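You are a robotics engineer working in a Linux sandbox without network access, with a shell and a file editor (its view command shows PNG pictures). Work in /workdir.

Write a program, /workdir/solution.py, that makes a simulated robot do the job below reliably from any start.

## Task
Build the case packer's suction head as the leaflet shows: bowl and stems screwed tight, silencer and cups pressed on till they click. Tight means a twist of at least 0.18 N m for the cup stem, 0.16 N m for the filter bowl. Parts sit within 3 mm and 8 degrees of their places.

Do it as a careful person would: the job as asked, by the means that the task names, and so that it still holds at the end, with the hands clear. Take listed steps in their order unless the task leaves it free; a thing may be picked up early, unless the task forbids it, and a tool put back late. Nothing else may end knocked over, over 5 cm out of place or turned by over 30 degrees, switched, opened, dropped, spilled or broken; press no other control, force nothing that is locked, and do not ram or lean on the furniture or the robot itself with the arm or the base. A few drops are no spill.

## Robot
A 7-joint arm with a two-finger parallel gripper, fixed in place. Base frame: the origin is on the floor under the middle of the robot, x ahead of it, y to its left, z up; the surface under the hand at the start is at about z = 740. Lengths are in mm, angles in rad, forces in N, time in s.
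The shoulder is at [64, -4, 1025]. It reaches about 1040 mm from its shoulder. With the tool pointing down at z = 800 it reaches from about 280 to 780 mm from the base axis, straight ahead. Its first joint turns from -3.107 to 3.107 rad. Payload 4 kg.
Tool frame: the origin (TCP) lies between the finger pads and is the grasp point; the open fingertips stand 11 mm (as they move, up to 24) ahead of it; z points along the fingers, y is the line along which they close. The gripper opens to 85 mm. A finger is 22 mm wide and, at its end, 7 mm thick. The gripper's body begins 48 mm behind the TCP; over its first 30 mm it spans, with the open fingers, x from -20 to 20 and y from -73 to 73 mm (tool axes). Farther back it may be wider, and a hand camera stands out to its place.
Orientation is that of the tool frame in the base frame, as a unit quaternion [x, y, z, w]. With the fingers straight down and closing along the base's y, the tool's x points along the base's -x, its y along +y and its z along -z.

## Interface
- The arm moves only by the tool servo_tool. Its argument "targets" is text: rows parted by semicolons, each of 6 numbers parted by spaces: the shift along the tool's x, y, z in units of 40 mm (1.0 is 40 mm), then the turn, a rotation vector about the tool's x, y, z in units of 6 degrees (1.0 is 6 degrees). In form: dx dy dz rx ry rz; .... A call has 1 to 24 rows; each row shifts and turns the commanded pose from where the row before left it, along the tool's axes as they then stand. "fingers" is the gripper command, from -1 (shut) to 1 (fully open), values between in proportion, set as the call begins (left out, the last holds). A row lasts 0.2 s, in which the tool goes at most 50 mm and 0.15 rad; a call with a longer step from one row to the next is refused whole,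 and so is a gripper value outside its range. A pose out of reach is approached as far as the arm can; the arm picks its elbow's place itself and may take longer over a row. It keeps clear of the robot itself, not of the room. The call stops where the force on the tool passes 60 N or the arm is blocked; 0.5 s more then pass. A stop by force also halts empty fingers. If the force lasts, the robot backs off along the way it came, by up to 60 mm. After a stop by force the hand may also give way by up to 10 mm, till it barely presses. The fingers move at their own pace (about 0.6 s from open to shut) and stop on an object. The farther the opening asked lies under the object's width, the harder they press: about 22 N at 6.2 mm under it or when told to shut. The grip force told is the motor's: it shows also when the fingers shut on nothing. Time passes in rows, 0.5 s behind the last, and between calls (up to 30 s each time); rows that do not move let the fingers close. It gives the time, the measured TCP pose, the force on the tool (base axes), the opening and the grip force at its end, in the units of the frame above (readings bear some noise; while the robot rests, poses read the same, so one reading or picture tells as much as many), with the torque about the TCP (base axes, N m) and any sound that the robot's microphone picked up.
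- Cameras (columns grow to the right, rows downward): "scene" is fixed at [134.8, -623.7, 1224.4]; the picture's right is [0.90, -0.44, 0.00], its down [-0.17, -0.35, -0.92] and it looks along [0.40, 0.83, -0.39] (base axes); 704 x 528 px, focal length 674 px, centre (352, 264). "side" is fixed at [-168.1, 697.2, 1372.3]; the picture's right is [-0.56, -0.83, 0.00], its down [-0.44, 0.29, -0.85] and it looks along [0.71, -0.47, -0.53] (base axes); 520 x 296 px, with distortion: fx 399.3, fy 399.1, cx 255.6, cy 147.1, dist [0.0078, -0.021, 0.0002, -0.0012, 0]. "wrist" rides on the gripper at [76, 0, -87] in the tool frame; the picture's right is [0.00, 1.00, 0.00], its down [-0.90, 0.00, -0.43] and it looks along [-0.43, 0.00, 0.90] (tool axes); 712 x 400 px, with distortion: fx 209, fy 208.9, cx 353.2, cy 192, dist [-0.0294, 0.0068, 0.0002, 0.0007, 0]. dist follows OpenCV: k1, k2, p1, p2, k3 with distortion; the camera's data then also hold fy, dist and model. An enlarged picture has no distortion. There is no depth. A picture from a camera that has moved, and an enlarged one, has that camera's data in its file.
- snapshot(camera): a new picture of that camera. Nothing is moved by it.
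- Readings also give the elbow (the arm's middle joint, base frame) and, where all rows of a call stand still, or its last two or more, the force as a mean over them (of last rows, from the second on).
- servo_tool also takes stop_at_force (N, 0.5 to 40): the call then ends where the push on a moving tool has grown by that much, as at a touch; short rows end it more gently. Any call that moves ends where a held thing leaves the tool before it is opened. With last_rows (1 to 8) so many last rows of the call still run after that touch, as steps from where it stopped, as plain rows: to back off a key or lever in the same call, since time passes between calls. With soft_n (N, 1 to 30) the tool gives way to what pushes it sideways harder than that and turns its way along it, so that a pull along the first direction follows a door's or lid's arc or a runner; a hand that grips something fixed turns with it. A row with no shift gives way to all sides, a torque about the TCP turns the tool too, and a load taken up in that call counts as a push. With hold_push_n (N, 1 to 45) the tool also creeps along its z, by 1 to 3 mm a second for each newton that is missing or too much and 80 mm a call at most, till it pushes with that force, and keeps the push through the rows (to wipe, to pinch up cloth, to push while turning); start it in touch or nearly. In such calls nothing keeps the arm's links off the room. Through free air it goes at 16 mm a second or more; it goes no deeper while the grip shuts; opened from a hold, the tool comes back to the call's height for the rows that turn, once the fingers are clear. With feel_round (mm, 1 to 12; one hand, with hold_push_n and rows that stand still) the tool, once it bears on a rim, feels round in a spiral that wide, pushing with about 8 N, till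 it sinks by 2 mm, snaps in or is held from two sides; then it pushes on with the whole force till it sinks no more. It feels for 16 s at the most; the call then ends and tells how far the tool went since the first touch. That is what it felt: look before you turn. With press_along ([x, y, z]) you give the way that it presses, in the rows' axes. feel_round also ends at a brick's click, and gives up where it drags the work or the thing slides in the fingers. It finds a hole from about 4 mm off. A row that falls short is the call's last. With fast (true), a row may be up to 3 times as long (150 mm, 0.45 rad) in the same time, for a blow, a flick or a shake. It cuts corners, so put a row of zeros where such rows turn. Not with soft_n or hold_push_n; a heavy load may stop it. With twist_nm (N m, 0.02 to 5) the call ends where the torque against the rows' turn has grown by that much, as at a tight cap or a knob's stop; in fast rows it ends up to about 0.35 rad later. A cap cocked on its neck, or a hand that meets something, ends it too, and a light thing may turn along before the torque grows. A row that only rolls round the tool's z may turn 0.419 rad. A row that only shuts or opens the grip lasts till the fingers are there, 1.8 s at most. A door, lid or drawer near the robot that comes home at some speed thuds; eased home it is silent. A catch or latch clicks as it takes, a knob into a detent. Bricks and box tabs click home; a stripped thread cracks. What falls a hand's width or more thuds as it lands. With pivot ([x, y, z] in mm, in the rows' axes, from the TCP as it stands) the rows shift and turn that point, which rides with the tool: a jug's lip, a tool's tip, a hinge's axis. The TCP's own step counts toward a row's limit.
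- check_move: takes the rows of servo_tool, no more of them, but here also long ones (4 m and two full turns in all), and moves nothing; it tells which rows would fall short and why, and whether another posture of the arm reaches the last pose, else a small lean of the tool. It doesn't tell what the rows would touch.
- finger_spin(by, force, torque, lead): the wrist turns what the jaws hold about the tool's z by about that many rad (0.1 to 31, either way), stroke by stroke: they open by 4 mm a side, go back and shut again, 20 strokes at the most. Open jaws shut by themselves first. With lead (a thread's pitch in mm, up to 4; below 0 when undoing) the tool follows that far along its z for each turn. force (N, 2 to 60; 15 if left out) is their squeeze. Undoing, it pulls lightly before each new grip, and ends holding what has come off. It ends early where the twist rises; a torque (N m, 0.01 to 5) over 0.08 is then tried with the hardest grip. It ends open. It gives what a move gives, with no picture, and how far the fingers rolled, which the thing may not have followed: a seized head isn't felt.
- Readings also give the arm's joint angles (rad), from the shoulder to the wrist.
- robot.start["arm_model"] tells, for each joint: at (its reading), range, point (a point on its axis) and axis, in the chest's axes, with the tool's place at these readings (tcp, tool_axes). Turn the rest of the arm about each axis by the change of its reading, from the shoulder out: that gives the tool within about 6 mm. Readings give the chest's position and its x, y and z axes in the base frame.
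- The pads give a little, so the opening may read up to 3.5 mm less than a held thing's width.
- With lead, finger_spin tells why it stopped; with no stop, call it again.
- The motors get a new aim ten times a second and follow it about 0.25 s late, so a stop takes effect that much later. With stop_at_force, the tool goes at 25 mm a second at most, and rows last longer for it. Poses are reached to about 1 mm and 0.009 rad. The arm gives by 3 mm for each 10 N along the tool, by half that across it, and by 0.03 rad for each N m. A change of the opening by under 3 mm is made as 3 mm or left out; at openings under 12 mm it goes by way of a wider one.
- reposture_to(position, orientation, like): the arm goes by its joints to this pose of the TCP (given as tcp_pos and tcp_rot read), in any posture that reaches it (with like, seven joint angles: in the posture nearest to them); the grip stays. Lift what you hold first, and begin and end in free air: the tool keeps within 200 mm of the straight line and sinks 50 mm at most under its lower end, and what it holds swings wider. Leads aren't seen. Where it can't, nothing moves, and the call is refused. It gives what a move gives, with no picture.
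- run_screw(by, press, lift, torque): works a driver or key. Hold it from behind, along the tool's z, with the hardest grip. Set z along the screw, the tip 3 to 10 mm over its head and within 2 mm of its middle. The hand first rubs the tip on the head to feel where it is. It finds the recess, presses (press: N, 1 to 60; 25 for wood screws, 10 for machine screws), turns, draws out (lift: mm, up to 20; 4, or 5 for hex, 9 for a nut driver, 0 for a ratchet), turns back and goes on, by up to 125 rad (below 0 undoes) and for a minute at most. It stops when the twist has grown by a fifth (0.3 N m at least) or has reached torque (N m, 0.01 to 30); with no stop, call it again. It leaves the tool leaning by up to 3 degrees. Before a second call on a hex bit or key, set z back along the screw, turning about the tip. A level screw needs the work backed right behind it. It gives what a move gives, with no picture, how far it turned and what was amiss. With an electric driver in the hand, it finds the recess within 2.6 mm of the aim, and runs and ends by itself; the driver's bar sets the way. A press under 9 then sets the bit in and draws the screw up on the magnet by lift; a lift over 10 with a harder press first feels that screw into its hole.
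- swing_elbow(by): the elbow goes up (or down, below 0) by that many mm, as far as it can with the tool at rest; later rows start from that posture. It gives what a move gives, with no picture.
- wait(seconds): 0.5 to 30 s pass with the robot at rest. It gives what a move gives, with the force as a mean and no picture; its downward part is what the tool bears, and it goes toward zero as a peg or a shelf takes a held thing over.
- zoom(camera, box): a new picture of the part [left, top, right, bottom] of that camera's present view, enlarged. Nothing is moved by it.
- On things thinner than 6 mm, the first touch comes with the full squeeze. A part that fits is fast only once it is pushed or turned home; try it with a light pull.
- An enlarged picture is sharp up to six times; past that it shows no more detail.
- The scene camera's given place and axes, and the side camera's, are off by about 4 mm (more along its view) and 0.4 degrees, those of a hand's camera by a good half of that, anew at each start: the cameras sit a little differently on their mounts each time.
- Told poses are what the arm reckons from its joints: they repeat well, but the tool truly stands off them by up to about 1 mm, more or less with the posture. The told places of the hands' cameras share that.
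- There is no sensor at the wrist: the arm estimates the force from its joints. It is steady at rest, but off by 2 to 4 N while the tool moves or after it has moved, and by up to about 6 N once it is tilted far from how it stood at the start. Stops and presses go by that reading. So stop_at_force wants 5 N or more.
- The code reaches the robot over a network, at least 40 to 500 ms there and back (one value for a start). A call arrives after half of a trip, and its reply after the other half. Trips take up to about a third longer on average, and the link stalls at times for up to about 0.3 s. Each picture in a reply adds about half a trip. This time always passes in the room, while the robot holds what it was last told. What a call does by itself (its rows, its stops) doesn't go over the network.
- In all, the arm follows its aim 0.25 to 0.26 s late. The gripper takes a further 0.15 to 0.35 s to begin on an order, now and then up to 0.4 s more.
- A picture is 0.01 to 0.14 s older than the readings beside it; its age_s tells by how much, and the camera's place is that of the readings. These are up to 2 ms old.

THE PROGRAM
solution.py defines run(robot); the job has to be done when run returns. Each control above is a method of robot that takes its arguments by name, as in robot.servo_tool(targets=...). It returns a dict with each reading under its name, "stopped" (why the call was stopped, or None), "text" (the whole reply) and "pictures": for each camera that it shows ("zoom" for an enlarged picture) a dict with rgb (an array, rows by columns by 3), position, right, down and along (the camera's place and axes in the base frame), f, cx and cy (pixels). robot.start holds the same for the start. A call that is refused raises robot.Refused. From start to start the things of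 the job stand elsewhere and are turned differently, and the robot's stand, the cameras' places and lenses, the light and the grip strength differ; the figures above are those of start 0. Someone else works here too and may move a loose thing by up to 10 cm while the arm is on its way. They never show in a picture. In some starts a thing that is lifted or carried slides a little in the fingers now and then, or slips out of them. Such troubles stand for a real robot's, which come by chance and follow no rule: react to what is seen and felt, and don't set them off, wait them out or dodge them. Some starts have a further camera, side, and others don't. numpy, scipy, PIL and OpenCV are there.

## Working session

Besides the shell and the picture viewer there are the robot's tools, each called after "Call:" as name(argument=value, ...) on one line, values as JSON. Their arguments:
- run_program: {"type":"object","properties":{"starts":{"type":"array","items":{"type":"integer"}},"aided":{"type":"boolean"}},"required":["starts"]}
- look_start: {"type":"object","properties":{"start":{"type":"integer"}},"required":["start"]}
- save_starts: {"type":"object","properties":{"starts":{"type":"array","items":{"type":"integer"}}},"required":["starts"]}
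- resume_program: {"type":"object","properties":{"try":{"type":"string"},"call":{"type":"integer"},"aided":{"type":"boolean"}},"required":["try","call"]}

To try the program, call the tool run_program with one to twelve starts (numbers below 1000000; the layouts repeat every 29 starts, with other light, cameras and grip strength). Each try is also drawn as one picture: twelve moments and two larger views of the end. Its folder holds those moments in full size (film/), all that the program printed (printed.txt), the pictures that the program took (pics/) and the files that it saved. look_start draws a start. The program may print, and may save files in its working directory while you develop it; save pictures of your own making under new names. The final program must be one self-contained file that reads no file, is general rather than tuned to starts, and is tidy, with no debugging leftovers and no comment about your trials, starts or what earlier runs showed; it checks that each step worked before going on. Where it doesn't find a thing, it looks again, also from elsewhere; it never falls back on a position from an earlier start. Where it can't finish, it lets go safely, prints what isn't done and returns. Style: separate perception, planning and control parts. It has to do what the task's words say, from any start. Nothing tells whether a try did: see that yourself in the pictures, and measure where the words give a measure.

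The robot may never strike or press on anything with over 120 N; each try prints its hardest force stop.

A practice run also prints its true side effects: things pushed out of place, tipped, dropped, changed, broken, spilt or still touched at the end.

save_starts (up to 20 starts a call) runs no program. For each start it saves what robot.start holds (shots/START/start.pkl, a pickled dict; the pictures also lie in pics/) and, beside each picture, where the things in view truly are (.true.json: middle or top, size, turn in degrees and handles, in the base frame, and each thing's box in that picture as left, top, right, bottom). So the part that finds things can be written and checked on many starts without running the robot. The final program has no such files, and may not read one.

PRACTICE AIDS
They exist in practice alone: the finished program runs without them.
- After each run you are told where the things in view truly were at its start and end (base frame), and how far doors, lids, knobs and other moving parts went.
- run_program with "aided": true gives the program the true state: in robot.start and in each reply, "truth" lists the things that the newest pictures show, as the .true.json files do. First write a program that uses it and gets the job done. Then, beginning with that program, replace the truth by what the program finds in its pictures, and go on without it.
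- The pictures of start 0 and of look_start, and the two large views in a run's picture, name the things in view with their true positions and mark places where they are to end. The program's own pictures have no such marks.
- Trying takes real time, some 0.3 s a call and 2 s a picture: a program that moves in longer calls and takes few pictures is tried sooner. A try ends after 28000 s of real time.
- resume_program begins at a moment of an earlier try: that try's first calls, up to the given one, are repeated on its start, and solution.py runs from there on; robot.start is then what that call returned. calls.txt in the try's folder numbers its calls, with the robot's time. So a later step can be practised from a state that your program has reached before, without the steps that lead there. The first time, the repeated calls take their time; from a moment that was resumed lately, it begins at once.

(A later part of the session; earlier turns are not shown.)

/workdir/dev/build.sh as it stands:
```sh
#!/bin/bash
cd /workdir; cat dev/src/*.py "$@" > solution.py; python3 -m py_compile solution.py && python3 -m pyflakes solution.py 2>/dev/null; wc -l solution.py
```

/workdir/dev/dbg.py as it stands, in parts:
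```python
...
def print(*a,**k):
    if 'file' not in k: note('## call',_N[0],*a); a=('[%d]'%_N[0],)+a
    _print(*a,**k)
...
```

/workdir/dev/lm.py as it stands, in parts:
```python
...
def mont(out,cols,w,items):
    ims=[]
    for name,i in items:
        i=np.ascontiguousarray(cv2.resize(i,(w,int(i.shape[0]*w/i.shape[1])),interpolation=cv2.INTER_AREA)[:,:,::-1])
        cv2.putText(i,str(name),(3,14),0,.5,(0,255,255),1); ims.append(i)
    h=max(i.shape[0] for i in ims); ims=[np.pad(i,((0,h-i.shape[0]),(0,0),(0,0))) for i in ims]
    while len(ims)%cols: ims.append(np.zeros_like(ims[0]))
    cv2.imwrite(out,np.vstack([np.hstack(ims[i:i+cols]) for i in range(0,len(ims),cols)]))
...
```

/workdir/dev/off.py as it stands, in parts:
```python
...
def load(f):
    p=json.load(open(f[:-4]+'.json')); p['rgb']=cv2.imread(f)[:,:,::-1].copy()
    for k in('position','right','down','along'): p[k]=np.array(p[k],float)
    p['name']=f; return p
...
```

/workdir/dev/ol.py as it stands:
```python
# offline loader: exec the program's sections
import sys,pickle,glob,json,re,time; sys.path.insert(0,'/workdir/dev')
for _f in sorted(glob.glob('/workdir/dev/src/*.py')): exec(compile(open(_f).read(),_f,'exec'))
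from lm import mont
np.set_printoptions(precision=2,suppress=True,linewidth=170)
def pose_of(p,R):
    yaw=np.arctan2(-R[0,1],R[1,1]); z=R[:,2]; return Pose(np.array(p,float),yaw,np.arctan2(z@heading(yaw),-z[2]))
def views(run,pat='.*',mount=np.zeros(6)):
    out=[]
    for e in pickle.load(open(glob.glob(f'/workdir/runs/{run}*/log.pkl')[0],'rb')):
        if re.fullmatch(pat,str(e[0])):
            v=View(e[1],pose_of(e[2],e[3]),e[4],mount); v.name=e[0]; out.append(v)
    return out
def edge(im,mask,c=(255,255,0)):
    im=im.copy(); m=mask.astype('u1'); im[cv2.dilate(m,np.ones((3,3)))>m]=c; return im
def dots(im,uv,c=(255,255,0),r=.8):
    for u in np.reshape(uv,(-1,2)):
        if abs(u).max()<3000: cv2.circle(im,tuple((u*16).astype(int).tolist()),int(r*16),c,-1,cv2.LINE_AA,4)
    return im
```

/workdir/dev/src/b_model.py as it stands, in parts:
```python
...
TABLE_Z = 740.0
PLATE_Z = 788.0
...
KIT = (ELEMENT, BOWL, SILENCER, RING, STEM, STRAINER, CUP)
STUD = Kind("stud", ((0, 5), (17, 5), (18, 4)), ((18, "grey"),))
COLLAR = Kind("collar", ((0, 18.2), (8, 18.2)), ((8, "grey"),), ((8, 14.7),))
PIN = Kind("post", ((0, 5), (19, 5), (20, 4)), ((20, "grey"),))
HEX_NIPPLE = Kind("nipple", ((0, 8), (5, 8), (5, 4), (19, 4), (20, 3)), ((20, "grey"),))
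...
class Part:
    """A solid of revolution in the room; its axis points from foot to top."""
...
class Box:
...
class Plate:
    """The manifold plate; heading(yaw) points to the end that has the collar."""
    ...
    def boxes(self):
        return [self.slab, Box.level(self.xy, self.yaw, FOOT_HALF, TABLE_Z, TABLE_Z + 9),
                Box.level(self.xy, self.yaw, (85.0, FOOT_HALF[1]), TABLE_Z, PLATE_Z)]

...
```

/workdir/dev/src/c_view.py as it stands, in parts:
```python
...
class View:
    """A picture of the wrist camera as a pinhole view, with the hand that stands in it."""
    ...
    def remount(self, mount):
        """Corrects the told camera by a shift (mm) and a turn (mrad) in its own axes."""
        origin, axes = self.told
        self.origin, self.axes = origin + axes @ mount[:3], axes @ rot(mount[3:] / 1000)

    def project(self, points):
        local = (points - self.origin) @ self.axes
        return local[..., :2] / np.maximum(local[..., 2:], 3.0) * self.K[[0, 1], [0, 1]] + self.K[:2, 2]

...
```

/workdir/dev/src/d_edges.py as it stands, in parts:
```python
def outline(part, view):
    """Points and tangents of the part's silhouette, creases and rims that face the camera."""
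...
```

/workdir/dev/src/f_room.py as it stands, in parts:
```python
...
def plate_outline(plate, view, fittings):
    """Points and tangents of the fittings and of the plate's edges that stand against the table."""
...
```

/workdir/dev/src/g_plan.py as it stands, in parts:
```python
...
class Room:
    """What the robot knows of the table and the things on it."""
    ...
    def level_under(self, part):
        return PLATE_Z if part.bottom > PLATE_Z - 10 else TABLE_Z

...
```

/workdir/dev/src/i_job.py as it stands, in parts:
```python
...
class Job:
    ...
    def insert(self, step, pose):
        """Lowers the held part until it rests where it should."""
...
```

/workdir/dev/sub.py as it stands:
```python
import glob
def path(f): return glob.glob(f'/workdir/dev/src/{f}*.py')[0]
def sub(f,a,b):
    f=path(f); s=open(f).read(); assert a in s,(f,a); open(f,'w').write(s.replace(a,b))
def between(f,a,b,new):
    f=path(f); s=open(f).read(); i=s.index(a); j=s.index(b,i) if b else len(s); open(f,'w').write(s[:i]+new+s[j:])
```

Call:
run_program(starts=[0,1])

```text
start 0: the program ran to its end; ended at 62 s after 34 calls; force stops 0; side effects: none; picture: runs/013_start0/film.png
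truly, at the start (base frame, mm): spacer ring middle [504.0, 530.0, 744.0], turned 94.0 degrees; dust strainer middle [684.0, -193.0, 749.0], turned 37.0 degrees; spacer ring middle [644.0, 424.0, 744.0], turned -30.0 degrees; dust strainer middle [495.0, 246.0, 749.0], turned 87.0 degrees; spacer ring middle [485.0, 349.0, 744.0], turned 152.0 degrees; dust strainer middle [611.0, -22.0, 749.0], turned 66.0 degrees; spacer ring middle [512.0, 106.0, 744.0], turned 154.0 degrees; filter element middle [416.0, 195.0, 758.0], turned 39.0 degrees; cup stem middle [704.0, 335.0, 752.0], turned 56.0 degrees; suction cup middle [375.0, -112.0, 759.0], turned 160.0 degrees; cup stem middle [644.0, 561.0, 752.0], turned 69.0 degrees; suction cup middle [680.0, -5.0, 759.0], turned 104.0 degrees; cup stem middle [385.0, 266.0, 752.0], turned 145.0 degrees; suction cup middle [454.0, 76.0, 759.0], turned 177.0 degrees; cup stem middle [407.0, 518.0, 752.0], turned 166.0 degrees; suction cup middle [739.0, -75.0, 759.0], turned -21.0 degrees
truly, at the end (base frame, mm): spacer ring middle [504.0, 530.0, 744.0], turned 94.0 degrees; dust strainer middle [684.0, -193.0, 749.0], turned 37.0 degrees; spacer ring middle [644.0, 424.0, 744.0], turned -30.0 degrees; dust strainer middle [495.0, 246.0, 749.0], turned 87.0 degrees; spacer ring middle [485.0, 349.0, 744.0], turned 152.0 degrees; dust strainer middle [611.0, -22.0, 749.0], turned 66.0 degrees; spacer ring middle [512.0, 106.0, 744.0], turned 154.0 degrees; filter element middle [416.0, 195.0, 758.0], turned 39.0 degrees; cup stem middle [704.0, 335.0, 752.0], turned 56.0 degrees; suction cup middle [375.0, -112.0, 759.0], turned 160.0 degrees; cup stem middle [644.0, 561.0, 752.0], turned 69.0 degrees; suction cup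 middle [680.0, -5.0, 759.0], turned 104.0 degrees; cup stem middle [385.0, 266.0, 752.0], turned 145.0 degrees; suction cup middle [454.0, 76.0, 759.0], turned 177.0 degrees; cup stem middle [407.0, 518.0, 752.0], turned 166.0 degrees; suction cup middle [739.0, -75.0, 759.0], turned -21.0 degrees
[34] )
         ~~~~~~~~~~~~~~~~~~~~~~~~~~~~~~~~~~~~~~~~^^^^^
  File "solution.py", line 1830, in run
    self.work_through(step)
    ~~~~~~~~~~~~~~~~~^^^^^^
  File "solution.py", line 1886, in _w
    t=time.time(); r=g(*a,**k); note('  ',name,show(r,*a),'(%.1fs)'%(time.time()-t)); return r
                     ~^^^^^^^^
  File "solution.py", line 1816, in work_through
    return self.mount(step)
           ~~~~~~~~~~^^^^^^
  File "solution.py", line 1711, in mount
    self.fetch(step.kind)
    ~~~~~~~~~~^^^^^^^^^^^
  File "solution.py", line 1642, in fetch
    seen = self.inspect(pick.part, 7.0)
  File "solution.py", line 1630, in inspect
    hidden = view.hidden(self.room.plate.boxes[:1] * (part.bottom < PLATE_Z - 10) + self.room.mounted, 1.5)
                         ~~~~~~~~~~~~~~~~~~~~~~~~~~^~~~~~~~~~~~~~~~~~~~~~~~~~~~~~
TypeError: can't multiply sequence by non-int of type 'numpy.bool'

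real 72 s, cpu 17 s

start 1: the program ran to its end; ended at 63 s after 34 calls; force stops 0; side effects: none; picture: runs/013_start1/film.png
truly, at the start (base frame, mm): spacer ring middle [554.0, 407.0, 744.0], turned -28.0 degrees; dust strainer middle [539.0, 54.0, 749.0], turned -160.0 degrees; spacer ring middle [748.0, 53.0, 744.0], turned -61.0 degrees; spacer ring middle [724.0, 122.0, 744.0], turned -111.0 degrees; dust strainer middle [565.0, -310.0, 749.0], turned 127.0 degrees; spacer ring middle [442.0, 187.0, 744.0], turned -75.0 degrees; dust strainer middle [635.0, -350.0, 749.0], turned -76.0 degrees; filter element middle [777.0, -94.0, 758.0], turned 179.0 degrees; cup stem middle [510.0, -14.0, 752.0], turned -83.0 degrees; suction cup middle [679.0, -337.0, 759.0], turned -92.0 degrees; cup stem middle [576.0, 160.0, 752.0], turned -12.0 degrees; suction cup middle [678.0, -269.0, 759.0], turned -11.0 degrees; cup stem middle [460.0, 60.0, 752.0], turned -105.0 degrees; suction cup middle [732.0, -443.0, 759.0], turned 121.0 degrees; cup stem middle [440.0, 124.0, 752.0], turned 168.0 degrees; suction cup middle [533.0, -216.0, 759.0], turned -62.0 degrees
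truly, at the end (base frame, mm): spacer ring middle [554.0, 407.0, 744.0], turned -28.0 degrees; dust strainer middle [539.0, 54.0, 749.0], turned -160.0 degrees; spacer ring middle [748.0, 53.0, 744.0], turned -61.0 degrees; dust strainer middle [742.0, 3.0, 749.0], turned -6.0 degrees; spacer ring middle [724.0, 122.0, 744.0], turned -111.0 degrees; spacer ring middle [442.0, 187.0, 744.0], turned -75.0 degrees; dust strainer middle [635.0, -350.0, 749.0], turned -76.0 degrees; filter element middle [777.0, -94.0, 758.0], turned 179.0 degrees; cup stem middle [510.0, -14.0, 752.0], turned -83.0 degrees; suction cup middle [679.0, -337.0, 759.0], turned -92.0 degrees; cup stem middle [576.0, 160.0, 752.0], turned -12.0 degrees; suction cup middle [678.0, -269.0, 759.0], turned -11.0 degrees; cup stem middle [460.0, 60.0, 752.0], turned -105.0 degrees; suction cup middle [732.0, -443.0, 759.0], turned 121.0 degrees; cup stem middle [440.0, 124.0, 752.0], turned 168.0 degrees; suction cup middle [533.0, -216.0, 759.0], turned -62.0 degrees
[34] )
         ~~~~~~~~~~~~~~~~~~~~~~~~~~~~~~~~~~~~~~~~^^^^^
  File "solution.py", line 1830, in run
    self.work_through(step)
    ~~~~~~~~~~~~~~~~~^^^^^^
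  File "solution.py", line 1886, in _w
    t=time.time(); r=g(*a,**k); note('  ',name,show(r,*a),'(%.1fs)'%(time.time()-t)); return r
                     ~^^^^^^^^
  File "solution.py", line 1816, in work_through
    return self.mount(step)
           ~~~~~~~~~~^^^^^^
  File "solution.py", line 1711, in mount
    self.fetch(step.kind)
    ~~~~~~~~~~^^^^^^^^^^^
  File "solution.py", line 1642, in fetch
    seen = self.inspect(pick.part, 7.0)
  File "solution.py", line 1630, in inspect
    hidden = view.hidden(self.room.plate.boxes[:1] * (part.bottom < PLATE_Z - 10) + self.room.mounted, 1.5)
                         ~~~~~~~~~~~~~~~~~~~~~~~~~~^~~~~~~~~~~~~~~~~~~~~~~~~~~~~~
TypeError: can't multiply sequence by non-int of type 'numpy.bool'

real 76 s, cpu 18 s
```

```bash
cd /workdir && cut -c1-330 runs/013_start0/log.txt; grep -E "adjust|update|choose" runs/013_start1/log.txt | cut -c1-700
```

```text
1 servo survey<<module> {'fingers': 1.0, 'n': 15} 4.0 | [179.7, 320.3, 992.7] | F: [0.3, 0.5, 0.4] | T: [-0.22, 0.13, -0.01] | w: 85.2 | g: 0.1 | q: [1.094, 0.052, -0.12, 2.0, 0.009, 0.949, -0.007]
2 snapshot look<survey<<module><_run_code pic 0 
3 servo survey<<module> {'fingers': 1.0, 'n': 5} 7.2 | [317.3, 185.3, 992.7] | F: [-0.3, -0.2, -0.3] | T: [-0.15, 0.01, 0.01] | w: 85.2 | g: 0.2 | q: [0.768, -0.014, 0.148, 2.068, -0.002, 0.948, 0.009]
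4 snapshot look<survey<<module><_run_code pic 1 
5 servo survey<<module> {'fingers': 1.0, 'n': 5} 9.4 | [365.0, -0.8, 994.3] | F: [-0.6, 0.0, 0.0] | T: [-0.02, -0.07, 0.16] | w: 85.2 | g: 0.0 | q: [0.44, -0.059, 0.429, 2.103, 0.03, 0.951, -0.03]
6 snapshot look<survey<<module><_run_code pic 2 
7 servo survey<<module> {'fingers': 1.0, 'n': 5} 11.7 | [317.9, -184.6, 994.1] | F: [-1.0, 0.8, -0.9] | T: [-0.1, -0.1, -0.06] | w: 85.2 | g: 0.0 | q: [0.113, -0.044, 0.719, 2.084, 0.04, 0.946, -0.037]
8 snapshot look<survey<<module><_run_code pic 3 
9 servo survey<<module> {'fingers': 1.0, 'n': 5} 14.5 | [181.8, -321.2, 994.2] | F: [0.2, 0.0, -1.1] | T: [0.04, -0.01, -0.04] | w: 85.2 | g: 0.1 | q: [-0.234, 0.049, 1.03, 2.021, -0.051, 0.956, 0.08]
10 snapshot look<survey<<module><_run_code pic 4 
11 servo survey<<module> {'fingers': 1.0, 'n': 8} 18.0 | [447.1, -533.6, 978.9] | F: [0.3, 0.8, -1.7] | T: [-0.21, -0.1, 0.06] | w: 85.2 | g: 0.0 | q: [-0.536, 0.642, 0.717, 1.421, -0.654, 0.801, 0.475]
12 snapshot look<survey<<module><_run_code pic 5 
13 servo survey<<module> {'fingers': 1.0, 'n': 6} 21.1 | [604.8, -348.6, 977.7] | F: [0.9, 0.5, -1.4] | T: [-0.24, -0.11, 0.09] | w: 85.2 | g: 0.1 | q: [-0.185, 0.604, 0.649, 1.463, -0.581, 0.763, 0.426]
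14 snapshot look<survey<<module><_run_code pic 6 
15 servo survey<<module> {'fingers': 1.0, 'n': 6} 23.6 | [686.1, -120.4, 976.6] | F: [0.1, 0.6, -1.8] | T: [-0.33, -0.19, -0.04] | w: 85.2 | g: 0.1 | q: [0.162, 0.569, 0.567, 1.499, -0.497, 0.717, 0.377]
16 snapshot look<survey<<module><_run_code pic 7 
17 servo survey<<module> {'fingers': 1.0, 'n': 6} 27.1 | [685.9, 120.4, 978.8] | F: [-0.3, 0.3, -0.7] | T: [0.08, -0.03, -0.04] | w: 85.2 | g: 0.1 | q: [0.476, 0.552, 0.469, 1.491, -0.421, 0.712, 0.332]
18 snapshot look<survey<<module><_run_code pic 8 
19 servo survey<<module> {'fingers': 1.0, 'n': 6} 29.5 | [604.9, 348.0, 979.0] | F: [1.0, -0.7, -0.4] | T: [0.03, 0.19, 0.1] | w: 85.2 | g: 0.1 | q: [0.799, 0.559, 0.382, 1.461, -0.351, 0.698, 0.262]
20 snapshot look<survey<<module><_run_code pic 9 
21 servo survey<<module> {'fingers': 1.0, 'n': 6} 31.9 | [449.5, 533.2, 977.8] | F: [0.4, -0.8, 0.0] | T: [0.05, 0.12, 0.04] | w: 85.2 | g: 0.0 | q: [1.121, 0.586, 0.305, 1.401, -0.278, 0.716, 0.202]
22 snapshot look<survey<<module><_run_code pic 10 
23 servo travel<travel<calibrate<survey {'n': 18} 39.4 | [575.4, 222.7, 935.0] | F: [0.1, -0.8, -1.0] | T: [-0.11, 0.17, -0.08] | w: 85.2 | g: 0.0 | q: [0.827, 0.794, 0.866, 1.25, -0.592, 1.356, -1.208]
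24 zoom look_at<calibrate<survey<<module> pic 11 
25 servo travel<travel<calibrate<survey {'n': 8} 42.6 | [549.2, 212.5, 860.9] | F: [1.0, 0.8, -1.0] | T: [-0.02, 0.16, -0.14] | w: 85.2 | g: 0.1 | q: [0.78, 0.77, 0.656, 1.477, -0.503, 1.066, -0.443]
26 zoom look_at<calibrate<survey<<module> pic 12 
27 servo travel<travel<calibrate<survey {'n': 9} 45.3 | [549.0, 190.9, 936.1] | F: [-1.1, 0.5, -1.1] | T: [-0.06, -0.06, 0.02] | w: 85.2 | g: 0.0 | q: [0.663, 0.627, 0.504, 1.403, -0.311, 1.189, 0.234]
28 zoom look_at<calibrate<survey<<module> pic 13 
29 servo travel<travel<calibrate<survey {'n': 8} 48.0 | [572.0, 176.4, 861.0] | F: [-0.1, 0.3, -1.2] | T: [-0.06, -0.04, 0.01] | w: 85.2 | g: 0.1 | q: [0.492, 0.728, 0.284, 1.429, -0.22, 1.018, 0.983]
30 zoom look_at<calibrate<survey<<module> pic 14 
31 servo travel<travel<calibrate<survey {'n': 9} 50.7 | [609.0, 176.5, 936.0] | F: [-0.4, -0.5, -0.6] | T: [-0.07, -0.11, 0.03] | w: 85.2 | g: 0.0 | q: [0.36, 0.719, 0.103, 1.162, -0.072, 1.265, 1.679]
32 zoom look_at<calibrate<survey<<module> pic 15 
   adjust_plate (array([593.54, 201.49]), np.float64(90.57), array([ 0.73, -0.02, -2.39, -0.63,  6.04, -5.96]), np.float64(0.94)) (2.4s)
   fit collar 2 at [593.49 229.26 792.  ] d_tool [ 0.3  -0.14 -0.  ] turn 0.0 match 0.71 seen 1.00
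   fit collar 2 at [593.57 230.38 792.  ] d_tool [-0.09 -0.94 -0.  ] turn 0.0 match 0.63 seen 1.00
   fit collar 2 at [593.9  229.81 792.  ] d_tool [ 0.72 -0.07  0.  ] turn 0.0 match 0.89 seen 1.00
   fit collar 2 at [593.63 229.6  792.  ] d_tool [ 0.25  0.29 -0.  ] turn 0.0 match 0.86 seen 1.00
   fit collar 2 at [593.56 229.44 792.  ] d_tool [-0.16  0.26  0.  ] turn 0.0 match 0.87 seen 1.00
   fit collar 2 at [594.43 172.39 792.  ] d_tool [ 1.25 -0.18 -0.01] turn 0.0 match 0.12 seen 1.00
   fit collar 2 at [592.64 175.71 792.  ] d_tool [-1.98 -1.54 -0.  ] turn 0.0 match 0.03 seen 1.00
   fit collar 2 at [593.77 172.46 792.  ] d_tool [-0.4   0.96 -0.  ] turn 0.0 match 0.07 seen 1.00
   fit collar 2 at [593.36 171.42 792.  ] d_tool [-2.08  0.45  0.01] turn 0.0 match 0.05 seen 1.00
   fit collar 2 at [594.76 172.11 792.  ] d_tool [-1.63  0.39  0.  ] turn 0.0 match 0.18 seen 1.00
   adjust_plate (array([593.75, 201.48]), np.float64(90.35), array([ 1.27,  0.42, -2.27,  1.03,  3.3 , -3.31]), np.float64(0.62)) (1.0s)
   update_parts cup [454.  77. 760.] up; cup [738. -74. 759.] up; ring [513. 109. 744.] up; cup [ 375. -112.  760.] up; element [415. 195. 758.] up; ring [644. 424. 744.] up; stem [703. 336. 752.] yaw-40; ring [484. 351. 744.] up; ring [502. 532. 744.] up; strainer [610. -21. 750.] up; cup [680.  -3. 760.] up; bowl [584. 468. 76
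   choose element [415. 195. 758.] up roll 0 tilt 0 lean 0 end 0 slack 16 (0.1s)
33 servo travel<travel<fetch {'fingers': -0.07, 'n': 14} 61.8 | [415.4, 196.4, 815.1] | F: [-0.3, 0.0, -0.2] | T: [0.09, 0.09, -0.1] | w: 39.5 | g: 0.1 | q: [0.761, 0.576, 0.368, 1.974, -0.339, 0.651, 0.326]
34 zoom look_at<inspect<fetch pic 16 
## call 34 )
         ~~~~~~~~~~~~~~~~~~~~~~~~~~~~~~~~~~~~~~~~^^^^^
  File "solution.py", line 1830, in run
    self.work_through(step)
    ~~~~~~~~~~~~~~~~~^^^^^^
  File "solution.py", line 1886, in _w
    t=time.time(); r=g(*a,**k); note('  ',name,show(r,*a),'(%.1fs)'%(time.time()-t)); return r
                     ~^^^^^^^^
  File "solution.py", line 1816, in work_through
    return self.mount(step)
           ~~~~~~~~~~^^^^^^
  File "solution.py", line 1711, in mount
    self.fetch(step.kind)
    ~~~~~~~~~~^^^^^^^^^^^
  File "solution.py", line 1642, in fetch
    seen = self.inspect(pick.part, 7.0)
  File "solution.py", line 1630, in inspect
    hidden = view.hidden(self.room.plate.boxes[:1] * (part.bottom < PLATE_Z - 10) + self.room.mounted, 1.5)
                         ~~~~~~~~~~~~~~~~~~~~~~~~~~^~~~~~~~~~~~~~~~~~~~~~~~~~~~~~
TypeError: can't multiply sequence by non-int of type 'numpy.bool'

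   adjust_plate (array([645.6 , -48.75]), np.float64(89.77), array([ 1.5 ,  1.77, -5.74,  2.66, -5.88,  6.13]), np.float64(0.93)) (1.7s)
   adjust_plate (array([645.79, -48.76]), np.float64(89.76), array([ 1.23,  1.86, -5.65,  2.9 , -4.78,  6.47]), np.float64(0.62)) (0.8s)
   update_parts ring [443. 189. 744.] up; element [778. -92. 758.] up; cup [ 680. -335.  760.] up; cup [ 534. -215.  759.] up; cup [ 734. -441.  760.] up; ring [749.  55. 744.] up; stem [441. 126. 752.] yaw80; ring [725. 124. 744.] up; stem [462.  62. 752.] yaw160; cup [ 679. -268.  759.] up; stem [577. 161. 752.] yaw-100; ring [554. 409. 744.] up; strainer [ 636. -347.  749.] up; strainer [ 567. -308.  750.] up; strainer [744.   6. 750.] up; strainer [541.  56. 750.] up; stem [512. -13. 752.] yaw180; silencer [ 571. -525.  749.] yaw80; bowl [587. 310. 765.] up (4.8s)
   choose element [778. -92. 758.] up roll 0 tilt -12 lean -12 end 0 slack 16 (0.1s)
```

```bash
cd /workdir && cat dev/lm.py | head -30; cat >> dev/ol.py <<'E'
KINDS={k.name:k for k in KIT+(STUD,COLLAR,PIN,HEX_NIPPLE)}
def rundir(run): return sorted(glob.glob(f'/workdir/runs/{run}*'))[0]
def pics(run,pat='.*',idx=None):
    out=[]
    for i,e in enumerate(pickle.load(open(rundir(run)+'/pics.pkl','rb'))):
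        if (idx is None or i in idx) and re.search(pat,e['name']):
            pic=dict(e['pic']); pic['rgb']=cv2.imdecode(pic['rgb'],1)
            v=View(pic,pose_of(e['p'],e['R']),e['w'],e['mount']); v.name='%d c%d %s'%(i,e['n'],e['name'][8:30]); v.e=e; v.i=i
            v.fits=[(Part(KINDS[f[0]],f[2],f[3]),Part(KINDS[f[0]],f[4],f[5]),f[6],f[1]) for f in e['fits']]
            out.append(v)
    return out
def room_of(run):
    d=pickle.load(open(rundir(run)+'/room.pkl','rb'))
    return Room(Plate(*d['plate']),[Box(*b) for b in d['furniture']],d['table']),d['mount']
def overlay(v,parts,im=None,c=(255,255,0),r=.8):
    im=v.rgb.copy() if im is None else im
    for p in parts: dots(im,v.project(outline(p,v)[0]),c,r)
    return im
def crop(v,im,pts,m=20,k=None):
    uv=v.project(pts); lo=np.maximum(uv.min(0)-m,0).astype(int); hi=np.minimum(uv.max(0)+m,v.size).astype(int)
    return im[lo[1]:hi[1],lo[0]:hi[0]]
E
cat > dev/pv.py <<'E'
# usage: pv.py run cols width (regex | i,j,k) [raw] -> /tmp/m.png
exec(open('/workdir/dev/ol.py').read())
import os
if os.path.exists('/tmp/m.png'): os.remove('/tmp/m.png')
run,cols,w,sel=sys.argv[1],int(sys.argv[2]),int(sys.argv[3]),sys.argv[4]
vs=pics(run,idx=[int(x) for x in sel.split(',')]) if re.fullmatch(r'[\d,]+',sel) else pics(run,sel)
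out=[]
for v in vs:
    im=v.rgb.copy()
    if len(sys.argv)<6:
        for f,c in zip(v.fits,[(255,255,0),(255,0,255),(0,255,0),(255,128,0)]*3): overlay(v,[f[1]],im,c)
    out.append((v.name+' '+' '.join('%.2f'%f[2] for f in v.fits),im))
mont('/tmp/m.png',cols,w,out); print(len(out))
E
cat > /tmp/a.py <<'E'
exec(open('/workdir/dev/ol.py').read())
room,mount=room_of('013_start0')
out=[]
for v in pics('013_start0','calib')[1:5]:
    v.remount(mount)
    pts,_=plate_outline(room.plate,v,room.plate.fittings)
    out.append((v.name,dots(v.rgb.copy(),v.project(pts),r=.5)))
mont('/tmp/m.png',2,900,out)
E
python3 /tmp/a.py
```

```text
import sys,pickle,cv2,numpy as np,re
# usage: lm.py out cols width run:regex ...
def mont(out,cols,w,items):
    ims=[]
    for name,i in items:
        i=np.ascontiguousarray(cv2.resize(i,(w,int(i.shape[0]*w/i.shape[1])),interpolation=cv2.INTER_AREA)[:,:,::-1])
        cv2.putText(i,str(name),(3,14),0,.5,(0,255,255),1); ims.append(i)
    h=max(i.shape[0] for i in ims); ims=[np.pad(i,((0,h-i.shape[0]),(0,0),(0,0))) for i in ims]
    while len(ims)%cols: ims.append(np.zeros_like(ims[0]))
    cv2.imwrite(out,np.vstack([np.hstack(ims[i:i+cols]) for i in range(0,len(ims),cols)]))
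if __name__=='__main__':
    items=[]
    for a in sys.argv[4:]:
        run,pat=a.split(':')
        items+=[(e[0],e[1]['rgb']) for e in pickle.load(open(f'runs/{run}/log.pkl','rb')) if re.fullmatch(pat,str(e[0]))]
    mont(sys.argv[1],int(sys.argv[2]),int(sys.argv[3]),items)
```

View /tmp/m.png

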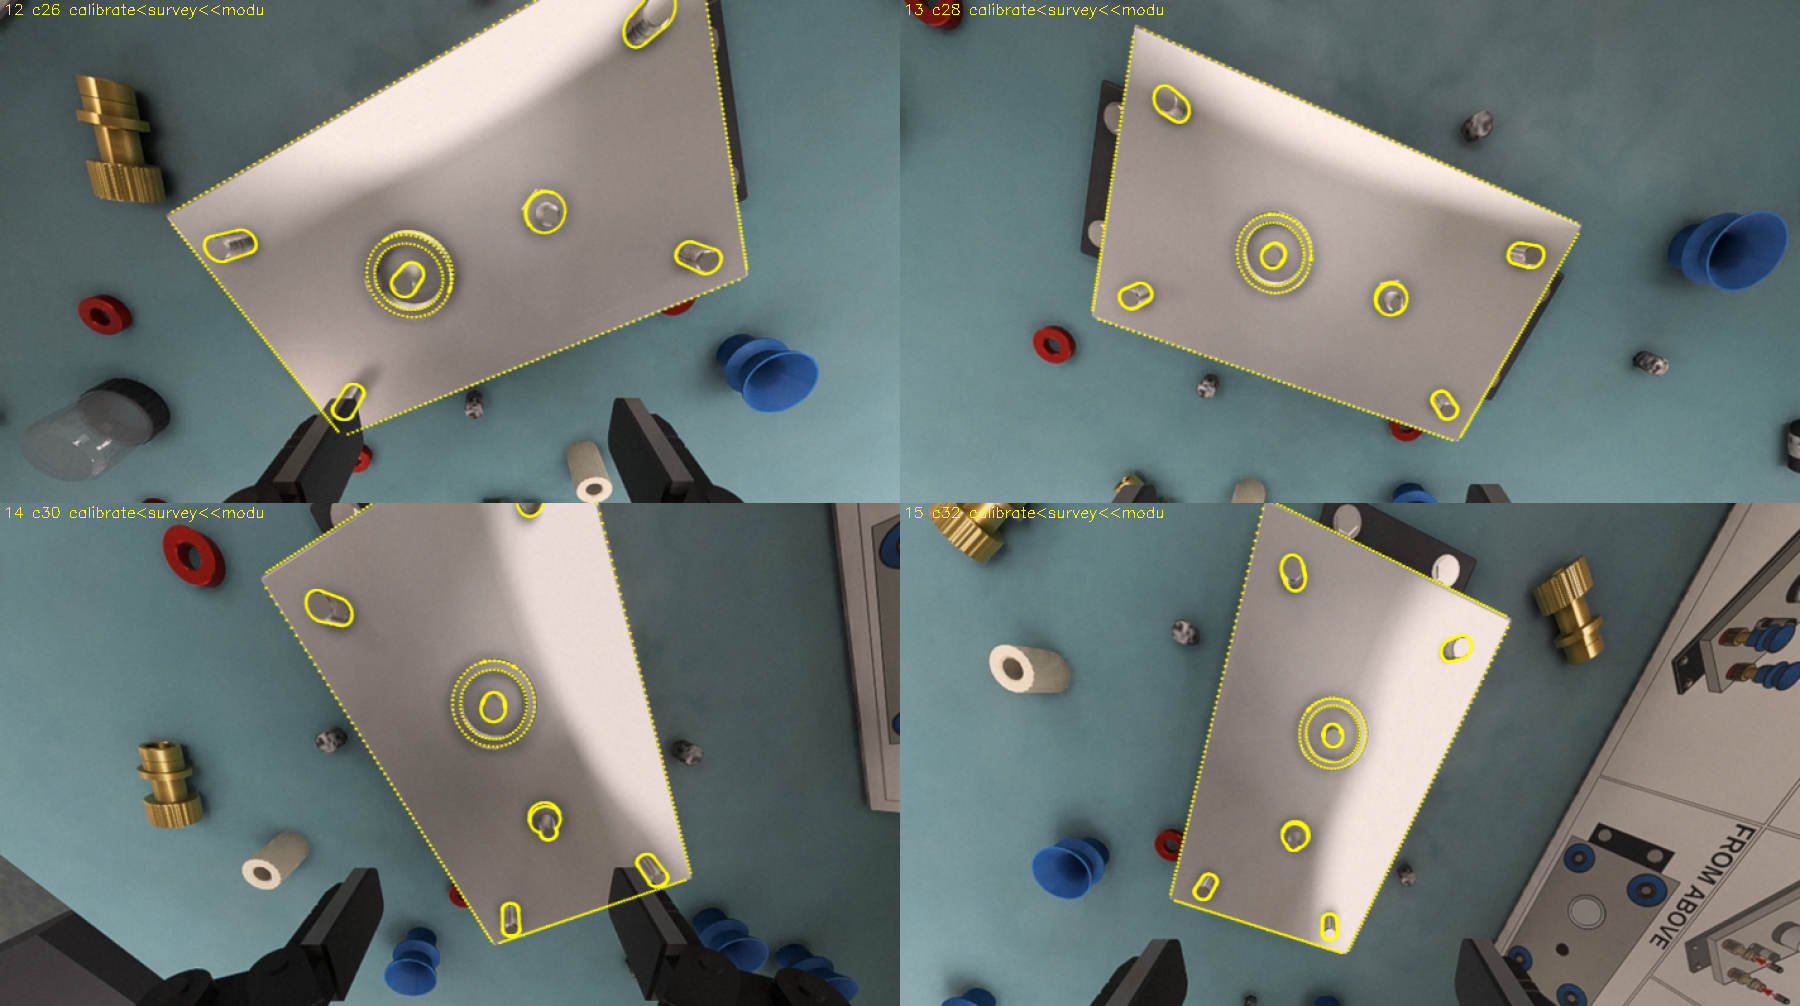

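```bash
cd /workdir && python3 - <<'E'
import sys; sys.path.insert(0,'dev')
from sub import *
sub('i','''        hidden = view.hidden(self.room.plate.boxes[:1] * (part.bottom < PLATE_Z - 10) + self.room.mounted, 1.5)
''','''        over_it = [self.room.plate.slab] if self.room.level_under(part) == TABLE_Z else []
        hidden = view.hidden(over_it + self.room.mounted, 1.5)
''')
E
dev/build.sh dev/dbg.py
```

```text
1907 solution.py
```

Call:
run_program(starts=[0,1])

```text
start 0: the program ran to its end; ended at 584 s after 418 calls; force stops 0; side effects: none; picture: runs/014_start0/film.png
truly, at the start (base frame, mm): spacer ring middle [504.0, 530.0, 744.0], turned 94.0 degrees; dust strainer middle [684.0, -193.0, 749.0], turned 37.0 degrees; spacer ring middle [644.0, 424.0, 744.0], turned -30.0 degrees; dust strainer middle [495.0, 246.0, 749.0], turned 87.0 degrees; spacer ring middle [485.0, 349.0, 744.0], turned 152.0 degrees; dust strainer middle [611.0, -22.0, 749.0], turned 66.0 degrees; spacer ring middle [512.0, 106.0, 744.0], turned 154.0 degrees; filter element middle [416.0, 195.0, 758.0], turned 39.0 degrees; cup stem middle [704.0, 335.0, 752.0], turned 56.0 degrees; suction cup middle [375.0, -112.0, 759.0], turned 160.0 degrees; cup stem middle [644.0, 561.0, 752.0], turned 69.0 degrees; suction cup middle [680.0, -5.0, 759.0], turned 104.0 degrees; cup stem middle [385.0, 266.0, 752.0], turned 145.0 degrees; suction cup middle [454.0, 76.0, 759.0], turned 177.0 degrees; cup stem middle [407.0, 518.0, 752.0], turned 166.0 degrees; suction cup middle [739.0, -75.0, 759.0], turned -21.0 degrees
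truly, at the end (base frame, mm): spacer ring middle [504.0, 530.0, 744.0], turned 94.0 degrees; dust strainer middle [684.0, -193.0, 749.0], turned 37.0 degrees; spacer ring middle [644.0, 424.0, 744.0], turned -30.0 degrees; dust strainer middle [495.0, 246.0, 749.0], turned 87.0 degrees; spacer ring middle [485.0, 349.0, 744.0], turned 152.0 degrees; dust strainer middle [611.0, -22.0, 749.0], turned 66.0 degrees; spacer ring middle [512.0, 106.0, 744.0], turned 154.0 degrees; dust strainer middle [687.0, 149.0, 749.0], turned -135.0 degrees; filter element middle [596.0, 228.0, 806.0], turned 32.0 degrees; cup stem middle [704.0, 335.0, 752.0], turned 56.0 degrees; suction cup middle [375.0, -112.0, 759.0], turned 160.0 degrees; cup stem middle [644.0, 561.0, 752.0], turned 69.0 degrees; suction cup middle [680.0, -5.0, 759.0], turned 104.0 degrees; cup stem middle [385.0, 266.0, 752.0], turned 145.0 degrees; suction cup middle [454.0, 76.0, 759.0], turned 177.0 degrees; cup stem middle [407.0, 518.0, 752.0], turned 166.0 degrees
[107] filter bowl: the filter bowl did not go on
[123] filter bowl: the filter bowl has slid in the fingers
[214] filter bowl: the filter bowl was not seen in the fingers
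[268] filter bowl: the filter bowl was not seen in the fingers
[297] filter bowl: the filter bowl has slid in the fingers
[339] filter bowl: the filter bowl was not seen in the fingers
[384] filter bowl: the filter bowl was not seen in the fingers
[412] filter bowl: the filter bowl was not seen in the fingers
[412] Stopped: the filter bowl was not seen in the fingers.
[418] Not mounted: filter bowl, silencer, spacer ring, spacer ring, spacer ring, spacer ring, cup stem, cup stem, cup stem, cup stem, dust strainer, dust strainer, dust strainer, dust strainer, suction cup, suction cup, suction cup, suction cup.
real 636 s, cpu 52 s

start 1: the program ran to its end; ended at 1423 s after 1090 calls; force stops 0; side effects: none; picture: runs/014_start1/film.png
truly, at the start (base frame, mm): spacer ring middle [554.0, 407.0, 744.0], turned -28.0 degrees; dust strainer middle [539.0, 54.0, 749.0], turned -160.0 degrees; spacer ring middle [748.0, 53.0, 744.0], turned -61.0 degrees; spacer ring middle [724.0, 122.0, 744.0], turned -111.0 degrees; dust strainer middle [565.0, -310.0, 749.0], turned 127.0 degrees; spacer ring middle [442.0, 187.0, 744.0], turned -75.0 degrees; dust strainer middle [635.0, -350.0, 749.0], turned -76.0 degrees; filter element middle [777.0, -94.0, 758.0], turned 179.0 degrees; cup stem middle [510.0, -14.0, 752.0], turned -83.0 degrees; suction cup middle [679.0, -337.0, 759.0], turned -92.0 degrees; cup stem middle [576.0, 160.0, 752.0], turned -12.0 degrees; suction cup middle [678.0, -269.0, 759.0], turned -11.0 degrees; cup stem middle [460.0, 60.0, 752.0], turned -105.0 degrees; suction cup middle [732.0, -443.0, 759.0], turned 121.0 degrees; cup stem middle [440.0, 124.0, 752.0], turned 168.0 degrees; suction cup middle [533.0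, -216.0, 759.0], turned -62.0 degrees
truly, at the end (base frame, mm): spacer ring middle [554.0, 407.0, 744.0], turned -28.0 degrees; dust strainer middle [539.0, 54.0, 749.0], turned -160.0 degrees; spacer ring middle [748.0, 53.0, 744.0], turned -61.0 degrees; spacer ring middle [724.0, 122.0, 744.0], turned -111.0 degrees; spacer ring middle [442.0, 187.0, 744.0], turned -75.0 degrees; dust strainer middle [635.0, -350.0, 749.0], turned -76.0 degrees; filter element middle [646.0, -22.0, 806.0], turned -177.0 degrees; cup stem middle [510.0, -14.0, 752.0], turned -83.0 degrees; suction cup middle [679.0, -337.0, 759.0], turned -92.0 degrees; cup stem middle [576.0, 160.0, 752.0], turned -12.0 degrees; suction cup middle [678.0, -269.0, 759.0], turned -11.0 degrees; cup stem middle [460.0, 60.0, 752.0], turned -105.0 degrees; suction cup middle [732.0, -443.0, 759.0], turned 121.0 degrees; cup stem middle [440.0, 124.0, 752.0], turned 168.0 degrees; suction cup middle [533.0, -216.0, 759.0], turned -62.0 degrees; filter bowl middle [426.0, -140.0, 765.0], turned -148.0 degrees
[91] filter bowl: the filter bowl was not seen in the fingers
[119] filter bowl: the filter bowl has slid in the fingers
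[280] filter bowl: no filter bowl could be taken
[441] filter bowl: no filter bowl could be taken
[605] filter bowl: no filter bowl could be taken
[780] filter bowl: no filter bowl could be taken
[941] filter bowl: no filter bowl could be taken
[1089] filter bowl: no filter bowl could be taken
[1089] Stopped: no filter bowl could be taken.
[1090] Not mounted: filter bowl, silencer, spacer ring, spacer ring, spacer ring, spacer ring, cup stem, cup stem, cup stem, cup stem, dust strainer, dust strainer, dust strainer, dust strainer, suction cup, suction cup, suction cup, suction cup.
real 1339 s, cpu 124 s
```

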